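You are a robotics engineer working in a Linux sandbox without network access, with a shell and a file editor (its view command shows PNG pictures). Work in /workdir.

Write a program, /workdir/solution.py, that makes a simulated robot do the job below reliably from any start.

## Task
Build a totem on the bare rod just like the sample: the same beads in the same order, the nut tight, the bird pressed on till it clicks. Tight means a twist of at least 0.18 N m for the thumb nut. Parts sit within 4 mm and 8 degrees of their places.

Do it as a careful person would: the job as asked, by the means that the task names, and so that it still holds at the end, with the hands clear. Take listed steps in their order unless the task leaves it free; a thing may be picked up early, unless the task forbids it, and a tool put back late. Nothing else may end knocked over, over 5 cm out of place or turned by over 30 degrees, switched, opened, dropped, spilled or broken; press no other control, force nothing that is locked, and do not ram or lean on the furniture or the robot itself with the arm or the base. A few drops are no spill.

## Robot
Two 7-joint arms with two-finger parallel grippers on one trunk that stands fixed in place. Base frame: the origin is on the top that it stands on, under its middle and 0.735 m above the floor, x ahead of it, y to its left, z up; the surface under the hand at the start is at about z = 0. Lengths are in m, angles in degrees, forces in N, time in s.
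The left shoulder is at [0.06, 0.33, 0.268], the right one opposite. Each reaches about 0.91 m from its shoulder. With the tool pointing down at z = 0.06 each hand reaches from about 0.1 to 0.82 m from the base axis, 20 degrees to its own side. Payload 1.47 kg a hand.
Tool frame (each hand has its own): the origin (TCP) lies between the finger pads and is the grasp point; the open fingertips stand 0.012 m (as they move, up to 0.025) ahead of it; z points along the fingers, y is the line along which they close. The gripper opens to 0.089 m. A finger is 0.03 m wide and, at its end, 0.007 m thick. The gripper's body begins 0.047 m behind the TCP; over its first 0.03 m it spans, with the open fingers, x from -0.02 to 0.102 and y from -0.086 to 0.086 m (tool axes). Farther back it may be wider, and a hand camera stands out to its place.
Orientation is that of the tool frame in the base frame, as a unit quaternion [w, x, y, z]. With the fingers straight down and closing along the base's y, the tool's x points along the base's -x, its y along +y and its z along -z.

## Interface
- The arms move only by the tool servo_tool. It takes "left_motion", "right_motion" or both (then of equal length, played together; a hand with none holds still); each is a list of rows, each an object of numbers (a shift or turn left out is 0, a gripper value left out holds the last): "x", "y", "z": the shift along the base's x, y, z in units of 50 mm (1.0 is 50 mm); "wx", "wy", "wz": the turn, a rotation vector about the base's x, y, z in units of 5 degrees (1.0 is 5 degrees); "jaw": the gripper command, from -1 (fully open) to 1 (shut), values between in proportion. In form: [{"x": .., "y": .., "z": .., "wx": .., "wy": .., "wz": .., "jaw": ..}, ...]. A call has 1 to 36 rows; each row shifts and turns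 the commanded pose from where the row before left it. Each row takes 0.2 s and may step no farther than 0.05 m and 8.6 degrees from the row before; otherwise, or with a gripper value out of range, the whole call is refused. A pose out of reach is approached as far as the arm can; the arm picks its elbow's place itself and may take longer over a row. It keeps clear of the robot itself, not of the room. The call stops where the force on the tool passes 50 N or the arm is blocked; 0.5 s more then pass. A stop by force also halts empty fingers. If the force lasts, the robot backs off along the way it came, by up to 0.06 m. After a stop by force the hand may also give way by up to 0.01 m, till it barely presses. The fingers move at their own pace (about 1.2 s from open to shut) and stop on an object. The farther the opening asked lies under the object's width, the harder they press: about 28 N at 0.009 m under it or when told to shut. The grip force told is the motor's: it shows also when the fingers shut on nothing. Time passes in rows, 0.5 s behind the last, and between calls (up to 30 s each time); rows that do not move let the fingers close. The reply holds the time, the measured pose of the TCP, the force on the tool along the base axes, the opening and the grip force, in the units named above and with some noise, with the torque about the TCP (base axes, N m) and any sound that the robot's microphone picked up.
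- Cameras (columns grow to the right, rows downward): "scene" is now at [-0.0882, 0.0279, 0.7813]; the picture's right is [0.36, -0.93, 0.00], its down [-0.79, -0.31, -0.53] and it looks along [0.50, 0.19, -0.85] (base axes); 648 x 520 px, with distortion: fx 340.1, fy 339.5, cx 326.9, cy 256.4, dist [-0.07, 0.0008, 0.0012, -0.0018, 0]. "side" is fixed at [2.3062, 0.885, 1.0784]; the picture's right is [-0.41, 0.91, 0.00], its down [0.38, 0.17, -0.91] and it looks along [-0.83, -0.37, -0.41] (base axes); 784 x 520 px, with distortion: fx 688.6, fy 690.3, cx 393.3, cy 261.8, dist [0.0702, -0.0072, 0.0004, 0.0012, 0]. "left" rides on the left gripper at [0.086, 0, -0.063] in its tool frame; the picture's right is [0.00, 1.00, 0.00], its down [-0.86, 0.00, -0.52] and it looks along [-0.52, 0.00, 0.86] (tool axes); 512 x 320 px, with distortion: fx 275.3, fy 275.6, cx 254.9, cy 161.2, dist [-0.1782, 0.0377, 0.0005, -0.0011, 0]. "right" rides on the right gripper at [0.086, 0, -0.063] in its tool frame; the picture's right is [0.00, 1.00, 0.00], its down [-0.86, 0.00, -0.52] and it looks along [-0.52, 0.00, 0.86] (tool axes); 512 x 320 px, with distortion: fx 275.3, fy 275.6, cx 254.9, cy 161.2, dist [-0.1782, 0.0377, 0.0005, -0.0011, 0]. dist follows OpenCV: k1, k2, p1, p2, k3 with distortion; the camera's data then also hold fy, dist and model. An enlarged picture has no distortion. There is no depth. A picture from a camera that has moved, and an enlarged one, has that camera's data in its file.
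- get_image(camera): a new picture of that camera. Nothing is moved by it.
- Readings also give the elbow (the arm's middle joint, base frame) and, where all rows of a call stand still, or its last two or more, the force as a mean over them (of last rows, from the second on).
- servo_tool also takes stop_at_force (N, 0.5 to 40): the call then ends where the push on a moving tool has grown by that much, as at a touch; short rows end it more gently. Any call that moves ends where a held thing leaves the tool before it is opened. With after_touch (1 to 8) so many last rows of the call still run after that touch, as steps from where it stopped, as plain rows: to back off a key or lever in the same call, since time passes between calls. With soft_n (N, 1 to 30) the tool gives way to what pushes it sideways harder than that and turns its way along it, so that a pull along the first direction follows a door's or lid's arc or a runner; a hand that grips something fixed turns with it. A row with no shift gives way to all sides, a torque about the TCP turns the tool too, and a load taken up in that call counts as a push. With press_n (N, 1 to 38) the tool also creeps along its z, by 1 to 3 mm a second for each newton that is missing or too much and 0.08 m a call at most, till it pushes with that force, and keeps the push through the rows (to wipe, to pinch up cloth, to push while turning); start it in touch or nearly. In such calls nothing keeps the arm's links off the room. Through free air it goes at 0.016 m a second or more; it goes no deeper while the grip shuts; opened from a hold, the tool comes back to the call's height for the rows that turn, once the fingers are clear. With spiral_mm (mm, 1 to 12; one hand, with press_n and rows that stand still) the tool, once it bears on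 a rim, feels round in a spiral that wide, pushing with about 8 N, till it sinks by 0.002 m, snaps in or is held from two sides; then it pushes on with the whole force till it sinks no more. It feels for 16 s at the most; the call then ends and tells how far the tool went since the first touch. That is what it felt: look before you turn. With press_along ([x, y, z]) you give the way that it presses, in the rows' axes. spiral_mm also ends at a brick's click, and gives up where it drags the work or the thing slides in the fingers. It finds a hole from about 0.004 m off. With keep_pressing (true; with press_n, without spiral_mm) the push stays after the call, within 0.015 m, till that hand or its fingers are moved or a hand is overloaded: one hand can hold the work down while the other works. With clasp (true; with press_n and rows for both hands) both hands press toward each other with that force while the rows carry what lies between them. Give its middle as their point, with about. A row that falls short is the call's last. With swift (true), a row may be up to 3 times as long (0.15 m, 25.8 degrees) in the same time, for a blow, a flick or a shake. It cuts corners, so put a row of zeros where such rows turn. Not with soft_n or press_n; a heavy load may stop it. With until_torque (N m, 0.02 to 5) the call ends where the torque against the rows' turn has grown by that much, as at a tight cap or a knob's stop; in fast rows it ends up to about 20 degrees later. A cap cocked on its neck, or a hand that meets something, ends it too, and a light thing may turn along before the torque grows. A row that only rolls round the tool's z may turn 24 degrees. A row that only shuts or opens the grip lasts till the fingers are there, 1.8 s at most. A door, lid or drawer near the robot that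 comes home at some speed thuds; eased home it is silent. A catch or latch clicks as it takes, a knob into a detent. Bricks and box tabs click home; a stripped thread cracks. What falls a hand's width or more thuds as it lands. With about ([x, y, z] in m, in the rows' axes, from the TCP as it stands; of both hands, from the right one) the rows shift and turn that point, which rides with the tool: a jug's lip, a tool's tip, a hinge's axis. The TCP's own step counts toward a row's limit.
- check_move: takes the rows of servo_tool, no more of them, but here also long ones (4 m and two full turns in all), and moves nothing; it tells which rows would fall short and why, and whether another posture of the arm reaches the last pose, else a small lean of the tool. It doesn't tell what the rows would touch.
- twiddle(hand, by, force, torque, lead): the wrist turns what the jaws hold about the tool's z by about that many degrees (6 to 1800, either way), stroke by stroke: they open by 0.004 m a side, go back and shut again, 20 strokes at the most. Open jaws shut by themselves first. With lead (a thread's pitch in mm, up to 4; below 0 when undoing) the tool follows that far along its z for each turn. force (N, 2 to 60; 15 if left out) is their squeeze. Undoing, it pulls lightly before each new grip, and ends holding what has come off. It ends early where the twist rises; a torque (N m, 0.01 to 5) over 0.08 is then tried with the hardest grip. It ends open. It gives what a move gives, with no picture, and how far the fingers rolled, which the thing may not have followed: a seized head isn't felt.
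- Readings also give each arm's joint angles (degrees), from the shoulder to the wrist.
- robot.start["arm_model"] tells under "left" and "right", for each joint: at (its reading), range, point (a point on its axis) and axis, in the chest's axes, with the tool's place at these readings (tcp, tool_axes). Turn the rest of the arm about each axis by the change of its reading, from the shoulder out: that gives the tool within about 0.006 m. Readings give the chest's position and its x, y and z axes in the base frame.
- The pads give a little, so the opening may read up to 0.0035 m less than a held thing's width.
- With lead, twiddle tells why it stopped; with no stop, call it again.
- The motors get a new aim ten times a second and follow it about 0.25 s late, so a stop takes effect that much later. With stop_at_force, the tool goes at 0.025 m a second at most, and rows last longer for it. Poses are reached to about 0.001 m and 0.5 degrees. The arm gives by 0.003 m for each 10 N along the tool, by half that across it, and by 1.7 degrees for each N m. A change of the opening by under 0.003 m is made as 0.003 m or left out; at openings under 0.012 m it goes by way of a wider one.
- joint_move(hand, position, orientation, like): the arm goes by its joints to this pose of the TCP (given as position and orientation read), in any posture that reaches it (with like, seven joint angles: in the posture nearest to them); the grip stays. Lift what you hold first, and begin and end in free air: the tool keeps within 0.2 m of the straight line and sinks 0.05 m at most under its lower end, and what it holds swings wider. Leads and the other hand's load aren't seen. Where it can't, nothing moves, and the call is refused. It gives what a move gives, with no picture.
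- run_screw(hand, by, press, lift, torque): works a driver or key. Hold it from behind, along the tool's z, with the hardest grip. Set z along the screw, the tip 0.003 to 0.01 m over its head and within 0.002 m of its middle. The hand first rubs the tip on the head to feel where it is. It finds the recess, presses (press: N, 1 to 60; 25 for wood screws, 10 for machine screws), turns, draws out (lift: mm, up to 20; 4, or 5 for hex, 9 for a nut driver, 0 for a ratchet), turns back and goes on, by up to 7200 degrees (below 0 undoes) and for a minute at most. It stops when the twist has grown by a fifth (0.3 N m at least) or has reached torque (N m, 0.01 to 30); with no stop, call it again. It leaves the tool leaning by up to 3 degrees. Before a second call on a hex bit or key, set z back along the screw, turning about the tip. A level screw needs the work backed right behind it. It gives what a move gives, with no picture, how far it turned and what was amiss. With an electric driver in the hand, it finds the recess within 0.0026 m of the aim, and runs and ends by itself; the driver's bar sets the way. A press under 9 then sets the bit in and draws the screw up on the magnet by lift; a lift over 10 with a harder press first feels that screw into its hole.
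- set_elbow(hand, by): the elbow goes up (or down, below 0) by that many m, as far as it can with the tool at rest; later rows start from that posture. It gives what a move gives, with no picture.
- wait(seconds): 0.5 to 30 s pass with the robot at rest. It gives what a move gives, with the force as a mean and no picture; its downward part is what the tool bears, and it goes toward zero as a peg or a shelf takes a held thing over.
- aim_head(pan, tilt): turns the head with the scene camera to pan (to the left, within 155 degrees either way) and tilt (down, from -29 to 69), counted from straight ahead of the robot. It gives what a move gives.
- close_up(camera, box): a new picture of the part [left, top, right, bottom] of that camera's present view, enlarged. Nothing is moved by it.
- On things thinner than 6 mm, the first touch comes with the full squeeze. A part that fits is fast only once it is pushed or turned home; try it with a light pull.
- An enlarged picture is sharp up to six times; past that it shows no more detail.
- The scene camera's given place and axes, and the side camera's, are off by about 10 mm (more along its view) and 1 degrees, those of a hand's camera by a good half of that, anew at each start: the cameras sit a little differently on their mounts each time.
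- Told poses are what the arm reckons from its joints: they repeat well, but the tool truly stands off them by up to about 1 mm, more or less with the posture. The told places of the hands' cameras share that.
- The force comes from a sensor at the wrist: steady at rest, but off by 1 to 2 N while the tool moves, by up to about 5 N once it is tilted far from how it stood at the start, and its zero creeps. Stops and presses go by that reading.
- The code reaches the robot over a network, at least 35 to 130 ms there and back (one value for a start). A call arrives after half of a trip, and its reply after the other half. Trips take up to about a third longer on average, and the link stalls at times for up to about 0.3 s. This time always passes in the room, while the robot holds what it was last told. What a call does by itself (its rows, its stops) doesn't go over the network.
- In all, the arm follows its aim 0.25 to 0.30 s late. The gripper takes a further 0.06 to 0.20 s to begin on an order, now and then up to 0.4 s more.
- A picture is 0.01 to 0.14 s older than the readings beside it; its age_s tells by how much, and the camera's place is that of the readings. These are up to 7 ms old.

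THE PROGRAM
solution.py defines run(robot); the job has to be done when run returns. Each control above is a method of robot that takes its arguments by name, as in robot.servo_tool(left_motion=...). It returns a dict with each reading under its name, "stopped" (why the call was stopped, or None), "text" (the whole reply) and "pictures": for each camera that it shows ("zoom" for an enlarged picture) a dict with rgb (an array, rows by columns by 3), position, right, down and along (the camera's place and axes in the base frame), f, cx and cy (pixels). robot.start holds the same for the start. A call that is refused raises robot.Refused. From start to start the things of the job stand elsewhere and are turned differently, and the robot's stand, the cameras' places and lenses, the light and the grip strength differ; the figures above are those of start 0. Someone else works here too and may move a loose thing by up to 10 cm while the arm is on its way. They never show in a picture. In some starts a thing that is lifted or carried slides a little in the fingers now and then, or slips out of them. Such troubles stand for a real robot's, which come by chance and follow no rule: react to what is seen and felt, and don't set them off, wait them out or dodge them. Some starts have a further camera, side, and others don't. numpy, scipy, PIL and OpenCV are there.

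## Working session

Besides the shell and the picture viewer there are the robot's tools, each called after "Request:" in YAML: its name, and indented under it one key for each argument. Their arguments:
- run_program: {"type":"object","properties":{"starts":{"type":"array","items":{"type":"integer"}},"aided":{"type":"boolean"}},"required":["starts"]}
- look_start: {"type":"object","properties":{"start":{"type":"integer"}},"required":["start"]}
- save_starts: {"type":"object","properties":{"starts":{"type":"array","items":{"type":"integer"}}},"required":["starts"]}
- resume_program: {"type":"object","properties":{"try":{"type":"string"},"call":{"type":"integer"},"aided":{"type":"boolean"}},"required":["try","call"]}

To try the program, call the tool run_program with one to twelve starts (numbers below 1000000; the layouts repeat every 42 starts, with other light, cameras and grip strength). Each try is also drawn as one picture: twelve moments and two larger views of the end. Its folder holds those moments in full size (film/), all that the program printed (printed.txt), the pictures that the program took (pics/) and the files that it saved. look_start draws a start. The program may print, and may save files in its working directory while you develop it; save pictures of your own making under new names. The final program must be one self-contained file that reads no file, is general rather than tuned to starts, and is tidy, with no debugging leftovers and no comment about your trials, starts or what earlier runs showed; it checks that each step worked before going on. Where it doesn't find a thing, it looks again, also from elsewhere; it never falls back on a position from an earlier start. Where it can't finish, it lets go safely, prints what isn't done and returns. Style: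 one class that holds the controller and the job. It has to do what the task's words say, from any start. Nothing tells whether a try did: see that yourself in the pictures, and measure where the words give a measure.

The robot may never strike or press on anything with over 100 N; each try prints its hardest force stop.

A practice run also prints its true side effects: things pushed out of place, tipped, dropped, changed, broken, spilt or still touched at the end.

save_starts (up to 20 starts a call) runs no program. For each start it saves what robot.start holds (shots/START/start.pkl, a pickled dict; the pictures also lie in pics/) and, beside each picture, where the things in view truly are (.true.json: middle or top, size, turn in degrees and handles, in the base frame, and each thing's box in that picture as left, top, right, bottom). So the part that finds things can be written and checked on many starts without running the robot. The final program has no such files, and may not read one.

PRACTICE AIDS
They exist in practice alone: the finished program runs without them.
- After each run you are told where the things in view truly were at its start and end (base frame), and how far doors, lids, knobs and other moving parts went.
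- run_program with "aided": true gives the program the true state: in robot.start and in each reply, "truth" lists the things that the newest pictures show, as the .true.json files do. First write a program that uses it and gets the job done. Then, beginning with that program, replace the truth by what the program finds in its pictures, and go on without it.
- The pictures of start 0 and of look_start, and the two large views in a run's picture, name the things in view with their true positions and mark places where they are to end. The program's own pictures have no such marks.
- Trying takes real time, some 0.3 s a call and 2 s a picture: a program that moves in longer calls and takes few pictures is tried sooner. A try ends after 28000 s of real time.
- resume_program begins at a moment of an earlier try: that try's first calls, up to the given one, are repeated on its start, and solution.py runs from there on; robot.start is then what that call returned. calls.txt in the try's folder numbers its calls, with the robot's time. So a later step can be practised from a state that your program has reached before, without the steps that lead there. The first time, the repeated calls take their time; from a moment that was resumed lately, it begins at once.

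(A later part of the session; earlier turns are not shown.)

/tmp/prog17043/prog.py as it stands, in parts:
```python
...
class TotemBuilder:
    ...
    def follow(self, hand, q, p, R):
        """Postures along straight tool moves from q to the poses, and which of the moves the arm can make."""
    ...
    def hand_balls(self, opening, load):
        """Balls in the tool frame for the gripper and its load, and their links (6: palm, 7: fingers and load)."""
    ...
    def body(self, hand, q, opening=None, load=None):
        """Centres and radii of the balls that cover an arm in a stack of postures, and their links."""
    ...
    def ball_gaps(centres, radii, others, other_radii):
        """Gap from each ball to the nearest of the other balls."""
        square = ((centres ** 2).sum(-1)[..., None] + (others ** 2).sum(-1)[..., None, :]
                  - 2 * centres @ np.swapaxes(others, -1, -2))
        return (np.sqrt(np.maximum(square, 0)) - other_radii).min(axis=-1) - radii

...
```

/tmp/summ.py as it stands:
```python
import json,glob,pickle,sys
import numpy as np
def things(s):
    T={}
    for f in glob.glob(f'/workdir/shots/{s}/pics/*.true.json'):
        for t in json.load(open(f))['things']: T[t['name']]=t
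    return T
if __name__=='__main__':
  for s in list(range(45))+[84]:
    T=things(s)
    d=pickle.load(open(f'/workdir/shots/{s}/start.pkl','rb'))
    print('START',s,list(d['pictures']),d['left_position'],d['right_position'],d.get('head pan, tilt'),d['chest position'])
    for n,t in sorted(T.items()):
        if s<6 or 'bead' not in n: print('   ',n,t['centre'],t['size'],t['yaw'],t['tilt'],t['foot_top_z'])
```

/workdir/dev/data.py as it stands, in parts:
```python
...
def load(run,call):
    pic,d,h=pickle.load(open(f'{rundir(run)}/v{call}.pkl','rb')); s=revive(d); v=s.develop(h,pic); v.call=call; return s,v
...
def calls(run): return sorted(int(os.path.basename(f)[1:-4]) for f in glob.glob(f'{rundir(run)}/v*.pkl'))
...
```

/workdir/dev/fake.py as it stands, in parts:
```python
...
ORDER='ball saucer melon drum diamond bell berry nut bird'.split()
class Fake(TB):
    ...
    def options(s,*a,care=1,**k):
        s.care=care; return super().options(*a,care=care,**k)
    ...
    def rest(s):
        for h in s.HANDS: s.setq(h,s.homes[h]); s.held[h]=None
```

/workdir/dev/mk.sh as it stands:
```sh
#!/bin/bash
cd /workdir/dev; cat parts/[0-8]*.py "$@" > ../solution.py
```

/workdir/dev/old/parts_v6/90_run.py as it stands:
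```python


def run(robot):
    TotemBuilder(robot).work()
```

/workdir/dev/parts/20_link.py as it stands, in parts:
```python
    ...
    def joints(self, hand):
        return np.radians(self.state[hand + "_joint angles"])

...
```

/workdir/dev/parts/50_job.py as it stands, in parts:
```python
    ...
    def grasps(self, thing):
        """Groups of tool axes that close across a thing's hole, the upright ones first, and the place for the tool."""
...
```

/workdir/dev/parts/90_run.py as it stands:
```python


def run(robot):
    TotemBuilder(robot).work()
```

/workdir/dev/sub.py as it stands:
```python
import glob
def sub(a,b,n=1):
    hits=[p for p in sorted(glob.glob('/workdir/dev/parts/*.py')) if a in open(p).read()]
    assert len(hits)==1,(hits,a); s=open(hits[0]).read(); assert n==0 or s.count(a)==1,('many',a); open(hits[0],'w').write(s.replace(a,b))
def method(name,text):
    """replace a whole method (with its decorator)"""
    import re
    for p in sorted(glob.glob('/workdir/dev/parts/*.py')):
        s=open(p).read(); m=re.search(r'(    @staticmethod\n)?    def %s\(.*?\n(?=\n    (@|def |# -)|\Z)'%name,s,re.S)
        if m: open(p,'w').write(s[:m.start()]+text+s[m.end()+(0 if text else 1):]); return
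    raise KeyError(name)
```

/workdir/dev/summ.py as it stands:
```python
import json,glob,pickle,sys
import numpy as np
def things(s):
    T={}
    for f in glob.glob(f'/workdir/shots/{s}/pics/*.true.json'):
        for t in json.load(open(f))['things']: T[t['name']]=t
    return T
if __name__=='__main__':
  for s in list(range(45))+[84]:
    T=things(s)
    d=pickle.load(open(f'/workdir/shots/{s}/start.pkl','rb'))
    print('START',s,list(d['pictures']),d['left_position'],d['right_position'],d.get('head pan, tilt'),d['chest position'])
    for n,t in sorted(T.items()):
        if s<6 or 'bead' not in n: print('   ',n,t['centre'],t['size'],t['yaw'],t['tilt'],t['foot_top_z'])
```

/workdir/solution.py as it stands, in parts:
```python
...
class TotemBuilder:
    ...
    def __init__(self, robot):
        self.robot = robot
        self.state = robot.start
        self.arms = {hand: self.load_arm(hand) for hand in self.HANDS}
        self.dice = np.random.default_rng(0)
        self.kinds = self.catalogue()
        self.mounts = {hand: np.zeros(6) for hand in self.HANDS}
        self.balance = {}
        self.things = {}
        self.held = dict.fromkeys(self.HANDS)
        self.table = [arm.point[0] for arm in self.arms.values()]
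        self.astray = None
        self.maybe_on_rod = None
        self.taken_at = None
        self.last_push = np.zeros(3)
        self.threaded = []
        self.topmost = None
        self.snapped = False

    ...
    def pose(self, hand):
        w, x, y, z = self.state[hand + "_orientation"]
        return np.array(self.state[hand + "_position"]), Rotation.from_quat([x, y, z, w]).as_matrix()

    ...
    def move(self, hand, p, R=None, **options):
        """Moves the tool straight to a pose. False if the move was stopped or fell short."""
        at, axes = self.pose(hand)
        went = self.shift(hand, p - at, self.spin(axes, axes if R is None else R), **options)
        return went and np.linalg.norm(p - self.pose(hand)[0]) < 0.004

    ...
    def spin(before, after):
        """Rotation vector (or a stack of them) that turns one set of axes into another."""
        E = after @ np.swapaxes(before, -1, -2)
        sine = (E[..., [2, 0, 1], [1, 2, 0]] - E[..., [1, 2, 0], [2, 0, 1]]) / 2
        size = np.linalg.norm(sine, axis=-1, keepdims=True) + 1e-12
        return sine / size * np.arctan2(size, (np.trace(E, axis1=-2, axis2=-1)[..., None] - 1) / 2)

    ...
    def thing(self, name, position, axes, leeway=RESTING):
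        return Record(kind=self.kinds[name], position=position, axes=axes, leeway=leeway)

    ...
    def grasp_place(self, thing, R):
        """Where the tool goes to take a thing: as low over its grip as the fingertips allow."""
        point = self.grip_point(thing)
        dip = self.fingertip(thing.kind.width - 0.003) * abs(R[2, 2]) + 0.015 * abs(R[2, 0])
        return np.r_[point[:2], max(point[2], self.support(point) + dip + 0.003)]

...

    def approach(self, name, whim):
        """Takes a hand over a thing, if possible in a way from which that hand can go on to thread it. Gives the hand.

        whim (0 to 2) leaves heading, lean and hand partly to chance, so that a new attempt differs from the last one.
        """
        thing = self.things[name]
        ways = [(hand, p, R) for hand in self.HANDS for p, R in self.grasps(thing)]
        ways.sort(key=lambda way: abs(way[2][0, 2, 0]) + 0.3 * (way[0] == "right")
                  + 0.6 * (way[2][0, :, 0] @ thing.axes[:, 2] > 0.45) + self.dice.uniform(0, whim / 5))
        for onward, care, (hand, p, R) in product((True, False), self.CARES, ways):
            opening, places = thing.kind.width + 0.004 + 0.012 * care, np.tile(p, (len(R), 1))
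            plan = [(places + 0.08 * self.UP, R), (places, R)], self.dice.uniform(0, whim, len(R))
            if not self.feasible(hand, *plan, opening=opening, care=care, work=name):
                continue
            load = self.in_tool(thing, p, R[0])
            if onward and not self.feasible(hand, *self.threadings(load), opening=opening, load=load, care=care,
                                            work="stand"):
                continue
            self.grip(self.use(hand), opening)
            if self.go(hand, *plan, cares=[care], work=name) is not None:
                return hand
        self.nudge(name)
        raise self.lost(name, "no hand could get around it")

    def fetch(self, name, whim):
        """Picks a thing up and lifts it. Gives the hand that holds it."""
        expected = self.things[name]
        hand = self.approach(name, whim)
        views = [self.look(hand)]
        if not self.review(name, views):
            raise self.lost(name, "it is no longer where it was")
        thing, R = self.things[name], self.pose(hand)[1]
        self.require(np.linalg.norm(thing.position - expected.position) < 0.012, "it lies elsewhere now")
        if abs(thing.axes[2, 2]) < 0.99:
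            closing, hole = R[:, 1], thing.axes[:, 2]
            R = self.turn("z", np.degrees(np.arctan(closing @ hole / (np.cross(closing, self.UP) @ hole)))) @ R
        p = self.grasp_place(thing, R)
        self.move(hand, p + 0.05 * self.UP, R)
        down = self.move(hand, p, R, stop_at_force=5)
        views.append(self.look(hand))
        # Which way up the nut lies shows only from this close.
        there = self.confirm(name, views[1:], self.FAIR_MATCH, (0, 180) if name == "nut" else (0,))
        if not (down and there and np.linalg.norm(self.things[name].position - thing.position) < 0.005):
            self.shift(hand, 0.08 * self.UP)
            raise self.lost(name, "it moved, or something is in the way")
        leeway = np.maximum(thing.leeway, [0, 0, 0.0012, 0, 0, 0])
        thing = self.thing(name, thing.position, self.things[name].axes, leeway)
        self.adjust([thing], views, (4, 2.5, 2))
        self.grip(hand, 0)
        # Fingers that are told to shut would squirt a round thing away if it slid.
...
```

View /tmp/b.png

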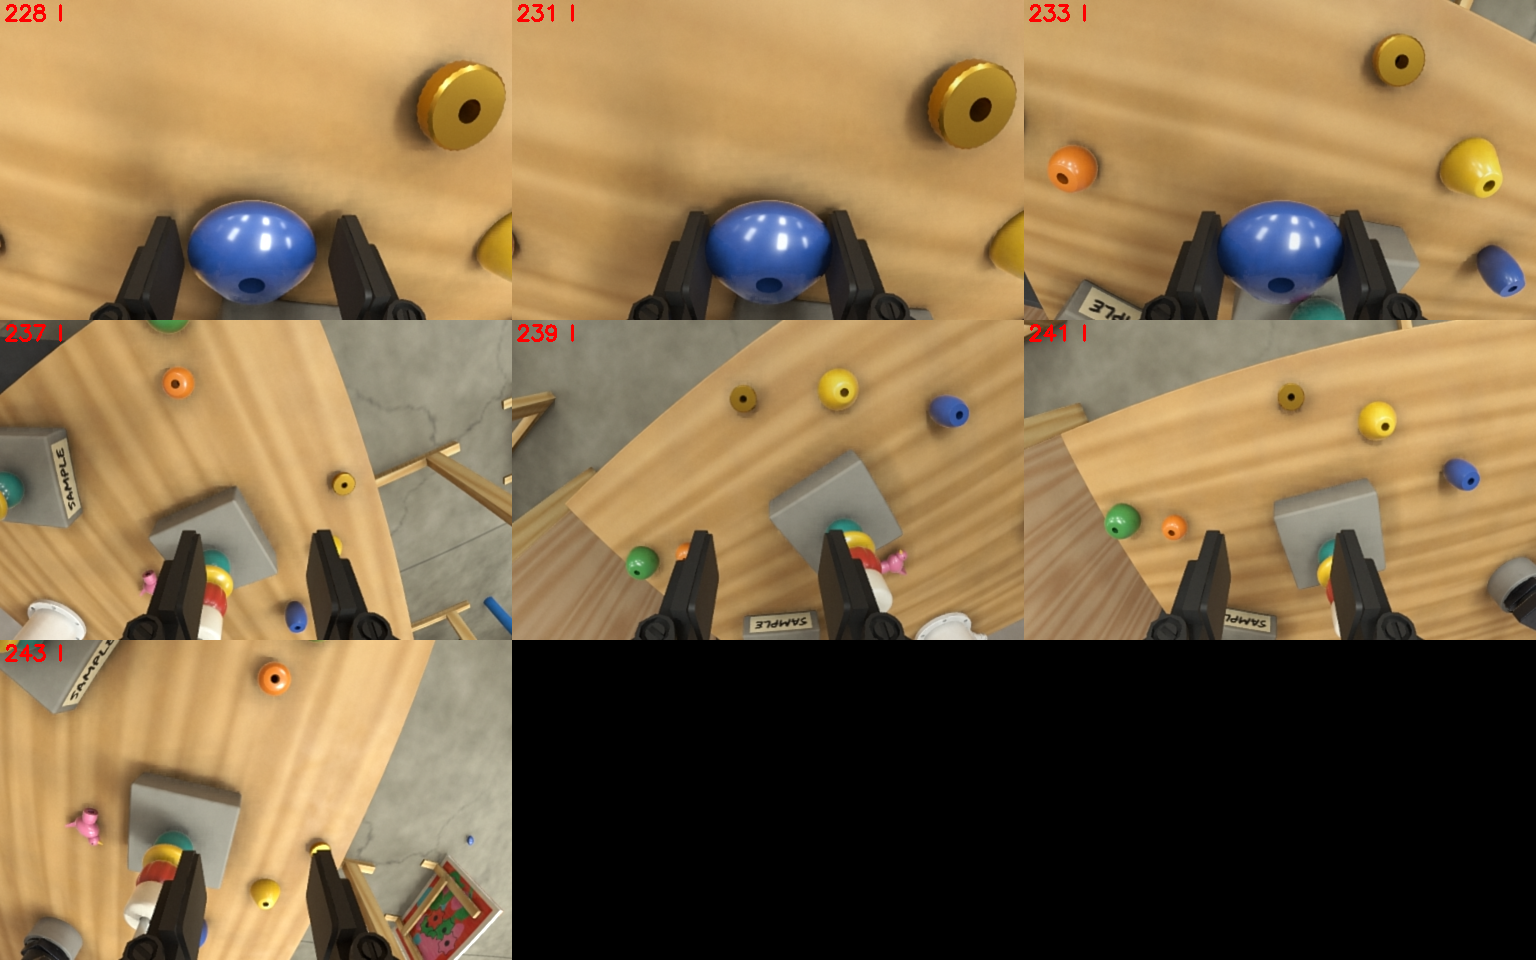

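View /tmp/m.png

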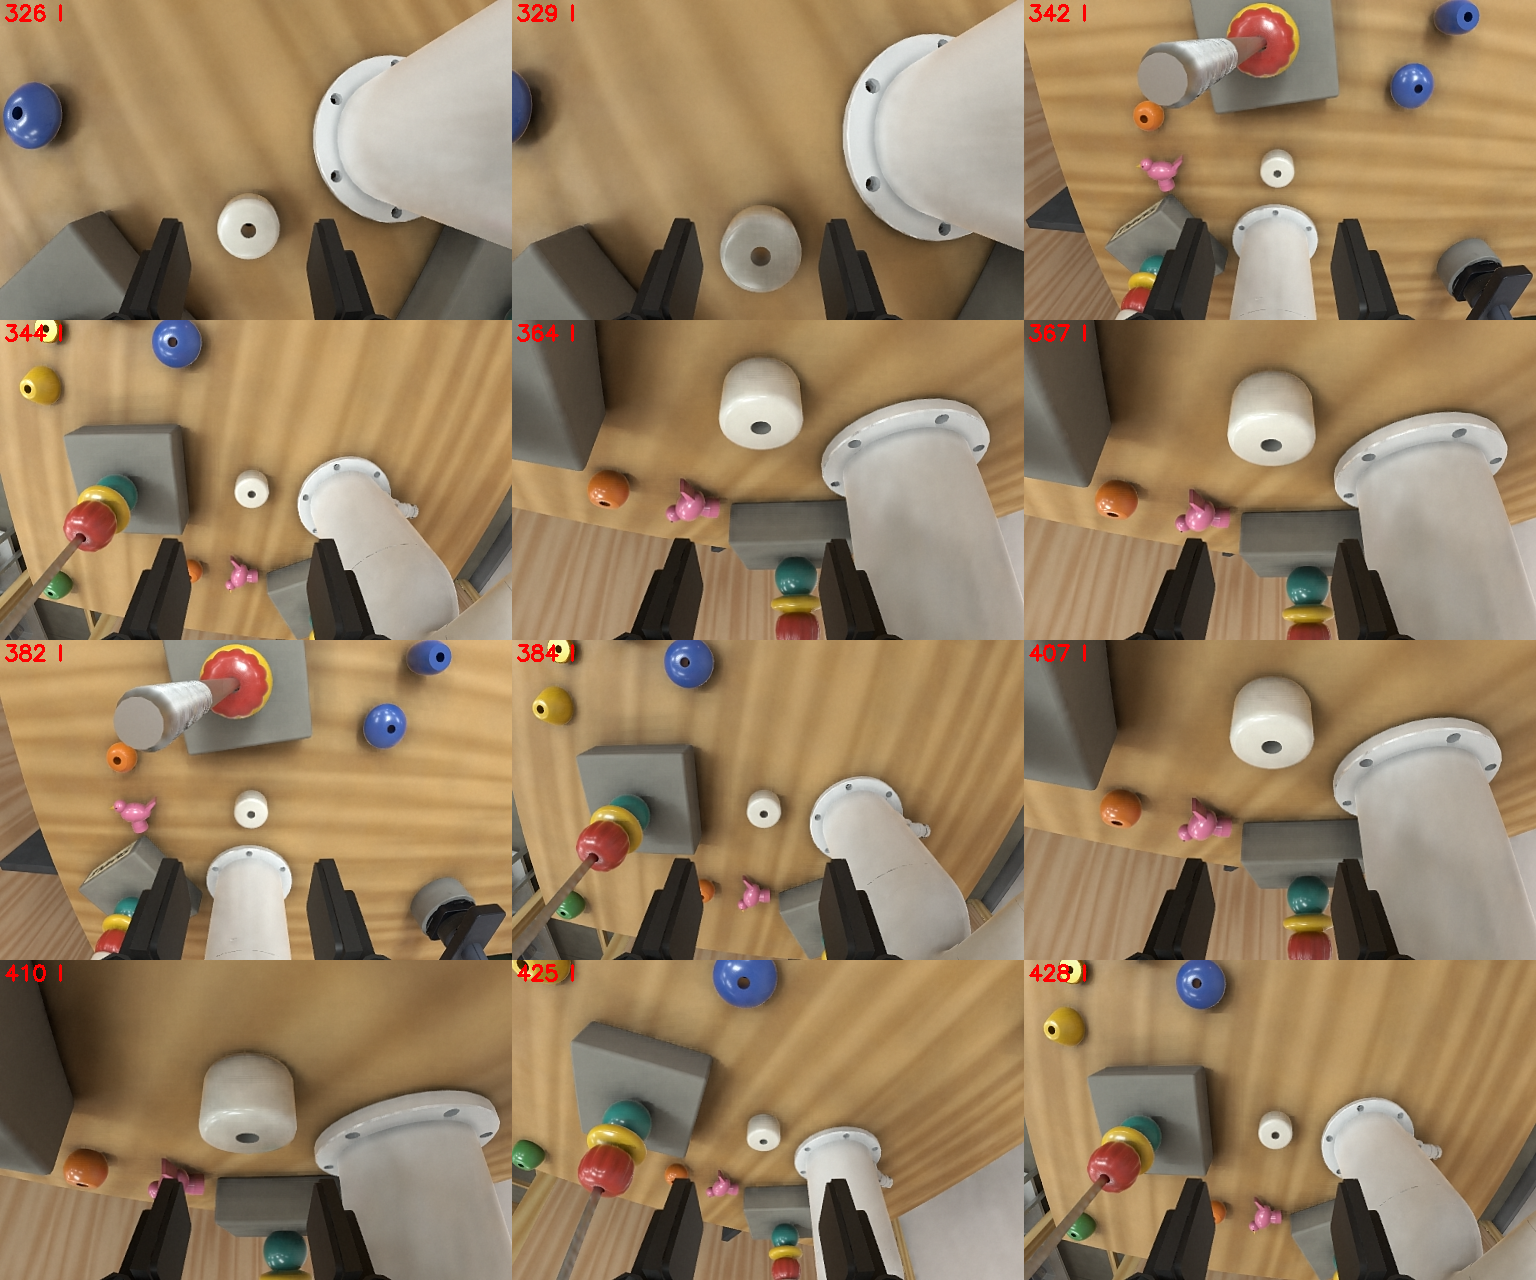

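```bash
cd /workdir/dev; tail -22 ../runs/065_start127/solution.py; grep -l check_move ../runs/*/calls.txt; grep -h -E "fall short|in reach|robot's body" ../runs/*/printed.txt ../runs/*/log.txt 2>/dev/null | cut -c1-330 | sort | uniq -c | sort -rn | head -30
```

```text
def run(robot):
    print(robot.start["text"])
    for k in range(2):
        r=robot.servo_tool(left_motion=[{}],right_motion=[{}])
    print(r["text"])
    print(robot.check_move(left_motion=[{"z":-0.3}]*4)["text"])
../runs/006_start0/calls.txt
../runs/065_start127/calls.txt
      1 {'stopped': None, 'text': 'right hand would fall short: row 1 (row 1: joint 7 at its end (1 is at the shoulder); short by 0.925 m and 0.0 degrees; no clear posture reaches the last pose from here)', 'right hand would fall short': 'row 1 (row 1: joint 7 at its end (1 is at the shoulder); short by 0.925 m and 0.0 degrees; no clear
      1 right hand out of reach, approached as far as the arm can: row 1 (row 1: the arm would meet the robot's body; short by 0.022 m and 0.0 degrees)
      1 every row is in reach
```

```bash
cd /workdir/dev; cat > t11.py <<'E'
from fake import *
s=Fake(1); name='drum'
for k in ORDER[:3]: del s.things[k]; s.threaded.append(k)
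t=s.things[name]
for hand in s.HANDS:
  for p,R in s.grasps(t):
    care=.5; o=t.kind.width+.004+.012*care; P=np.tile(p,(len(R),1)); seen=set()
    for i,q in s.options(hand,[(P+.08*s.UP,R),(P,R)],2.*np.arange(len(R)),opening=o,care=care,work=name):
        path,_=s.follow(hand,q[None],P[i][None],R[i][None]); c,r,link=s.body(hand,path[0],o)
        ob,orad,ol=s.body('left',(path[0] if hand=='left' else s.joints('left')[None]),o)
        g=s.ball_gaps(c[:,link>5],r[link>5],ob[:,ol<2],orad[ol<2]); L=link[link>5]
        g2=s.ball_gaps(c[:,link>5],r[link>5],ob[:,(ol>1)&(ol<4)],orad[(ol>1)&(ol<4)])
        print(hand,'tilt %.0f yaw %d'%(np.degrees(np.arcsin(-R[0,2,0])),15*i),np.degrees(q).round(),'palm',(g[:,L==6].min(1)*1e3).round(),'fingers',(g[:,L==7].min(1)*1e3).round(),'arm',(g2.min()*1e3).round())
E
python t11.py
```

```text
left tilt -15 yaw 285 [ 67. -21. -31. 162. 155. -51. -17.] palm [23. 20. 21. 22. 20.] fingers [ 8.  9. 11.  8. 10.] arm 91.0
left tilt -30 yaw 45 [  56.   37.  -93.  154. -142.  -70.  -29.] palm [26. 26. 28. 27. 26. 27.] fingers [30. 32. 33. 31. 31. 34.] arm 59.0
left tilt -30 yaw 60 [  52.   34.  -96.  157. -141.  -69.  -23.] palm [35. 35. 38. 35. 36.] fingers [29. 31. 30. 29. 33.] arm 60.0
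left tilt -30 yaw 75 [  50.   30. -101.  160. -140.  -67.  -15.] palm [30. 28. 30. 29. 28.] fingers [14. 16. 16. 14. 17.] arm 64.0
left tilt -30 yaw 270 [ 13.  -7.  37. 159. 160. -51. -26.] palm [20. 18. 19. 21. 18. 18.] fingers [2. 4. 6. 3. 3. 6.] arm 92.0
left tilt -30 yaw 300 [-50.  35.  95. 156. 141. -70.  24.] palm [13. 24. 36. 33. 34.] fingers [29. 31. 30. 29. 33.] arm 60.0
left tilt -30 yaw 315 [-54.  37.  92. 153. 143. -70.  30.] palm [16. 24. 27. 26. 24. 25.] fingers [31. 32. 34. 31. 31. 34.] arm 59.0
left tilt -45 yaw 60 [   2.   21.  -43.  147. -153.  -66.   -7.] palm [46. 45. 46. 47. 45. 45.] fingers [28. 29. 32. 29. 28. 31.] arm 66.0
left tilt -45 yaw 75 [  -7.   18.  -44.  152. -150.  -64.   -5.] palm [38. 38. 41. 39. 38. 39.] fingers [23. 26. 24. 23. 24. 25.] arm 69.0
left tilt -45 yaw 90 [ -16.   14.  -45.  157. -148.  -61.   -2.] palm [22. 23. 25. 23. 22. 24.] fingers [5. 9. 6. 5. 7. 8.] arm 74.0
left tilt -45 yaw 270 [ 17.  15.  45. 156. 148. -62.   3.] palm [25. 25. 28. 26. 25. 27.] fingers [ 8. 11.  9.  8. 10. 11.] arm 73.0
left tilt -45 yaw 285 [  8.  19.  44. 151. 150. -65.   5.] palm [41. 41. 43. 41. 41. 42.] fingers [26. 29. 27. 26. 27. 28.] arm 69.0
left tilt -45 yaw 300 [ -1.  22.  43. 146. 153. -67.   8.] palm [45. 44. 45. 46. 44. 45.] fingers [28. 29. 32. 29. 28. 31.] arm 65.0
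left tilt -45 yaw 315 [-10.  24.  43. 143. 157. -68.  11.] palm [44. 43. 44. 45. 43. 43.] fingers [30. 30. 33. 30. 30. 32.] arm 62.0
left tilt -45 yaw 315 [  93.   63.  -85.  144. -151.  -72.  -73.] palm [44. 43. 44. 45. 43. 43.] fingers [30. 30. 33. 30. 30. 32.] arm 56.0
left tilt 30 yaw 120 [ -50.   35.   95.  156.  141.  -69. -156.] palm [13. 24. 38. 44. 43.] fingers [29. 31. 30. 29. 33.] arm 60.0
left tilt 30 yaw 240 [  52.   34.  -96.  157. -141.  -69.  157.] palm [42. 41. 42. 41. 41.] fingers [29. 31. 30. 29. 33.] arm 61.0
```

```bash
cd /workdir/dev; cat > /tmp/ed.py <<'E'
import sys; sys.path.insert(0,'/workdir/dev')
from sub import *
sub('''        self.last_push = np.zeros(3)
        self.threaded''','''        self.last_push = np.zeros(3)
        self.dead_ends = []
        self.threaded''')
sub('''    def approach(self, name, whim):
''','''    def barred(self, hand, p, R):
        """Whether this hand has already failed to come down to this place with one of these axes."""
        return any(hand == tried and np.linalg.norm(p - place) < 0.006
                   and np.linalg.norm(self.spin(R, axes), axis=1).min() < 0.15 for tried, place, axes in self.dead_ends)

    def approach(self, name, whim):
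''')
sub("for hand in self.HANDS for p, R in self.grasps(thing)]","for hand in self.HANDS for p, R in self.grasps(thing) if not self.barred(hand, p, R)]")
sub('''        down = self.move(hand, p, R, stop_at_force=5)
''','''        down = self.move(hand, p, R, stop_at_force=5)
        if not down:
            self.dead_ends.append((hand, p, R))
''')
E
python /tmp/ed.py; ./mk.sh parts/90_run.py; awk 'length>120' ../solution.py; diff old/final_v6.py ../solution.py
cat > t12.py <<'E'
from fake import *
s=Fake(1); name='drum'
for k in ORDER[:3]: del s.things[k]; s.threaded.append(k)
t=s.things[name]
for a in range(4):
    s.rest(); s.things[name]=t; t0=time.time()
    try: h=s.approach(name,2*(a>1))
    except RuntimeError as e: print(e); continue
    R=s.pose(h)[1]; print(a,h,'tilt %.0f'%np.degrees(np.arcsin(-R[2,0])),np.degrees(s.joints(h)).round(),s.care,round(time.time()-t0),flush=True)
    s.dead_ends.append((h,s.grasp_place(t,R)+[.002,-.001,0],R))
E
OMP_NUM_THREADS=1 timeout 150 python t12.py
```

```text
106a107
>         self.dead_ends = []
1065a1067,1071
>     def barred(self, hand, p, R):
>         """Whether this hand has already failed to come down to this place with one of these axes."""
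>         return any(hand == tried and np.linalg.norm(p - place) < 0.006
>                    and np.linalg.norm(self.spin(R, axes), axis=1).min() < 0.15 for tried, place, axes in self.dead_ends)
> 
1072c1078
<         ways = [(hand, p, R) for hand in self.HANDS for p, R in self.grasps(thing)]
---
>         ways = [(hand, p, R) for hand in self.HANDS for p, R in self.grasps(thing) if not self.barred(hand, p, R)]
1104a1111,1112
>         if not down:
>             self.dead_ends.append((hand, p, R))
0 left tilt -30 [  50.   31. -101.  160. -140.  -67.  -16.] 0.5 18
1 left tilt -45 [ 17.  15.  45. 156. 148. -62.   3.] 0.5 15
no hand could get around it
3 left tilt 30 [ -50.   35.   95.  156.  141.  -70. -156.] 0.5 6
```

```bash
cd /workdir/dev; cat > t13.py <<'E'
from fake import *
import json
s=Fake(1); d='/workdir/runs/076_start211'
F=[f for f in sorted(glob.glob(d+'/pics/*.json')) if '/000' not in f and 'true' not in f]
L=[l.split() for l in open(d+'/calls.txt')]
P=dict(zip([int(l[0]) for l in L if l[-1]=='get_image'],F))
for c,f in P.items():
    if not 200<c<480: continue
    j=json.load(open(f)); y=np.array(j['right']); x=-.86*np.array(j['down'])-.52*np.array(j['along']); x/=np.linalg.norm(x); z=np.cross(x,y); R=np.c_[x,y,z]; p=np.array(j['position'])-R@s.CAMERA_PLACE
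    if np.linalg.norm(p[:2]-(.186,.327))>.01: continue
    b,link=s.hand_balls(.0508,None); C=p+b[:,:3]@R.T
    g=np.hypot(C[:,0]-.06,C[:,1]-.33)-.056-b[:,3]
    print(c,p.round(3),'tilt %.0f yaw %.0f'%(np.degrees(np.arcsin(-R[2,0])),np.degrees(np.arctan2(-R[0,1],R[1,1]))%360),'palm %.0f fingers %.0f'%(1e3*g[link==6].min(),1e3*g[link==7].min()))
R=Rotation.from_quat([0.837,-0.482,-0.224,-0.13]).as_matrix(); p=np.array([.1853,.3273,.1036]); b,link=s.hand_balls(.0569,None); C=p+b[:,:3]@R.T
g=np.hypot(C[:,0]-.06,C[:,1]-.33)-.056-b[:,3]; print('065','palm %.0f fingers %.0f'%(1e3*g[link==6].min(),1e3*g[link==7].min()))
E
python t13.py
```

```text
206 [0.184 0.327 0.112] tilt 30 yaw 120 palm 41 fingers 27
209 [0.184 0.327 0.101] tilt 30 yaw 120 palm 41 fingers 27
250 [0.184 0.327 0.112] tilt 30 yaw 120 palm 42 fingers 28
253 [0.184 0.327 0.094] tilt 30 yaw 120 palm 41 fingers 28
287 [0.184 0.327 0.112] tilt 30 yaw 120 palm 42 fingers 28
290 [0.184 0.327 0.098] tilt 30 yaw 120 palm 42 fingers 28
326 [0.184 0.327 0.112] tilt -30 yaw 60 palm 33 fingers 27
329 [0.184 0.326 0.069] tilt -30 yaw 60 palm 33 fingers 27
364 [0.184 0.327 0.112] tilt 30 yaw 120 palm 41 fingers 28
367 [0.184 0.327 0.101] tilt 30 yaw 120 palm 41 fingers 27
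407 [0.184 0.327 0.112] tilt 30 yaw 120 palm 41 fingers 27
410 [0.184 0.327 0.075] tilt 30 yaw 120 palm 41 fingers 28
446 [0.184 0.327 0.112] tilt 30 yaw 120 palm 41 fingers 27
449 [0.184 0.327 0.032] tilt 30 yaw 120 palm 41 fingers 27
452 [0.184 0.327 0.032] tilt 30 yaw 120 palm 41 fingers 27
454 [0.184 0.327 0.112] tilt 30 yaw 120 palm 41 fingers 27
065 palm 42 fingers 26
```

```bash
cd /workdir/dev; cat > /tmp/ed.py <<'E'
import sys; sys.path.insert(0,'/workdir/dev')
from sub import *
sub('''        p = self.grasp_place(thing, R)
        self.move(hand, p + 0.05 * self.UP, R)
        down = self.move(hand, p, R, stop_at_force=5)
        if not down:
            self.dead_ends.append((hand, p, R))
''','''        down = self.descend(hand, self.grasp_place(thing, R), R)
''')
sub('''    def fetch(self, name, whim):
''','''    def descend(self, hand, p, R):
        """Lowers the open hand around a thing. If the robot stops short to clear an arm's foot, keeps a bit off it."""
        away = min(((p - arm.point[0]) * [1, 1, 0] for arm in self.arms.values()), key=np.linalg.norm)
        for place in (p, p + 0.003 * away / np.linalg.norm(away)):
            self.move(hand, place + 0.05 * self.UP, R)
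            if self.move(hand, place, R, stop_at_force=5):
                return True
            if self.state["stopped"]:
                break
        self.dead_ends.append((hand, p, R))
        return False

    def fetch(self, name, whim):
''')
E
python /tmp/ed.py; ./mk.sh parts/90_run.py; awk 'length>120' ../solution.py; sed -n '/def fetch/,/def lift/p' ../solution.py
python - <<'E'
from fake import *
s=Fake(0); s.state['stopped']=None; t=s.things['ball']; h=s.approach('ball',0); R=s.pose(h)[1]; p=s.grasp_place(t,R)
print(s.descend(h,p,R), s.pose(h)[0]-p, s.dead_ends)
calls=[]; s.move=lambda h,p,R=None,**k:(calls.append(p),False)[1]
print(s.descend(h,p,R), np.array(calls)-p, len(s.dead_ends), [s.barred(h,a,b) for a,b in s.grasps(t)])
E
cp ../solution.py old/final_v7.py; rm -rf old/parts_v7; cp -r parts old/parts_v7; md5sum ../solution.py
```

```text
    def fetch(self, name, whim):
        """Picks a thing up and lifts it. Gives the hand that holds it."""
        expected = self.things[name]
        hand = self.approach(name, whim)
        views = [self.look(hand)]
        if not self.review(name, views):
            raise self.lost(name, "it is no longer where it was")
        thing, R = self.things[name], self.pose(hand)[1]
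        self.require(np.linalg.norm(thing.position - expected.position) < 0.012, "it lies elsewhere now")
        if abs(thing.axes[2, 2]) < 0.99:
            closing, hole = R[:, 1], thing.axes[:, 2]
            R = self.turn("z", np.degrees(np.arctan(closing @ hole / (np.cross(closing, self.UP) @ hole)))) @ R
        down = self.descend(hand, self.grasp_place(thing, R), R)
        views.append(self.look(hand))
        # Which way up the nut lies shows only from this close.
        there = self.confirm(name, views[1:], self.FAIR_MATCH, (0, 180) if name == "nut" else (0,))
        if not (down and there and np.linalg.norm(self.things[name].position - thing.position) < 0.005):
            self.shift(hand, 0.08 * self.UP)
            raise self.lost(name, "it moved, or something is in the way")
        leeway = np.maximum(thing.leeway, [0, 0, 0.0012, 0, 0, 0])
        thing = self.thing(name, thing.position, self.things[name].axes, leeway)
        self.adjust([thing], views, (4, 2.5, 2))
        self.grip(hand, 0)
        # Fingers that are told to shut would squirt a round thing away if it slid.
        self.grip(hand, self.opening(hand) - 0.004)
        p, R = self.pose(hand)
        thing.position = thing.position - R[:, 1] * ((self.grip_point(thing) - p) @ R[:, 1])
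        thing.leeway = np.r_[0.003, 0.003, 0.0001, thing.leeway[3:].clip(0.03 * (name == "bird"), 0.1)]
        self.best_fit([thing], [self.look(hand)])
        if not self.holds(hand) or thing.score < self.FAIR_MATCH:
            self.let_go(hand, thing.kind.width + 0.012)
            raise self.lost(name, "the fingers missed it")
        self.held[hand] = self.in_tool(thing, p, R)
        self.taken_at = p[2] - self.support(p), R
        del self.things[name]
        self.lift(hand)
        self.load_slid(hand, self.look(hand))
        return hand

    def lift(self, hand):
True [-0.  0.  0.] []
False [[ 0.      0.      0.05  ]
 [ 0.      0.      0.    ]
 [ 0.0024 -0.0018  0.05  ]
 [ 0.0024 -0.0018  0.    ]] 1 [True, False, True, False, False, True]
00ba54a4fc38554aa42b3b2d41de7f59  ../solution.py
```

```bash
cd /workdir/dev; cat > /tmp/ed.py <<'E'
import sys; sys.path.insert(0,'/workdir/dev')
from sub import *
sub("np.linalg.norm(self.spin(R, axes), axis=1).min() < 0.15 for","np.linalg.norm(R - axes, axis=(1, 2)).min() < 0.2 for")
E
python /tmp/ed.py; ./mk.sh parts/90_run.py; awk 'length>120' ../solution.py
python - <<'E'
from fake import *
for n in ('ball','bird'):
    s=Fake(0); s.state['stopped']=None; t=s.things[n]; h=s.approach(n,0); R=s.pose(h)[1]; p=s.grasp_place(t,R)
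    s.move=lambda h,p,R=None,**k:False
    print(s.descend(h,p,R), len(s.dead_ends), [s.barred(h,a,b) for a,b in s.grasps(t)])
    del s.move; s.rest(); h=s.approach(n,0); print(h,np.degrees(np.arcsin(-s.pose(h)[1][2,0])).round())
E
cp ../solution.py old/final_v7.py; rm -rf old/parts_v7; cp -r parts old/parts_v7; md5sum ../solution.py; tail -3 ../solution.py
```

```text
False 1 [True, False, False, False, False, False]
left -15.0
False 1 [False, True, False, False, False, False, False, False, False, False, False, False]
left -15.0
c480b25f70a3eeb1af224a3b1e1d553e  ../solution.py

def run(robot):
    TotemBuilder(robot).work()
```

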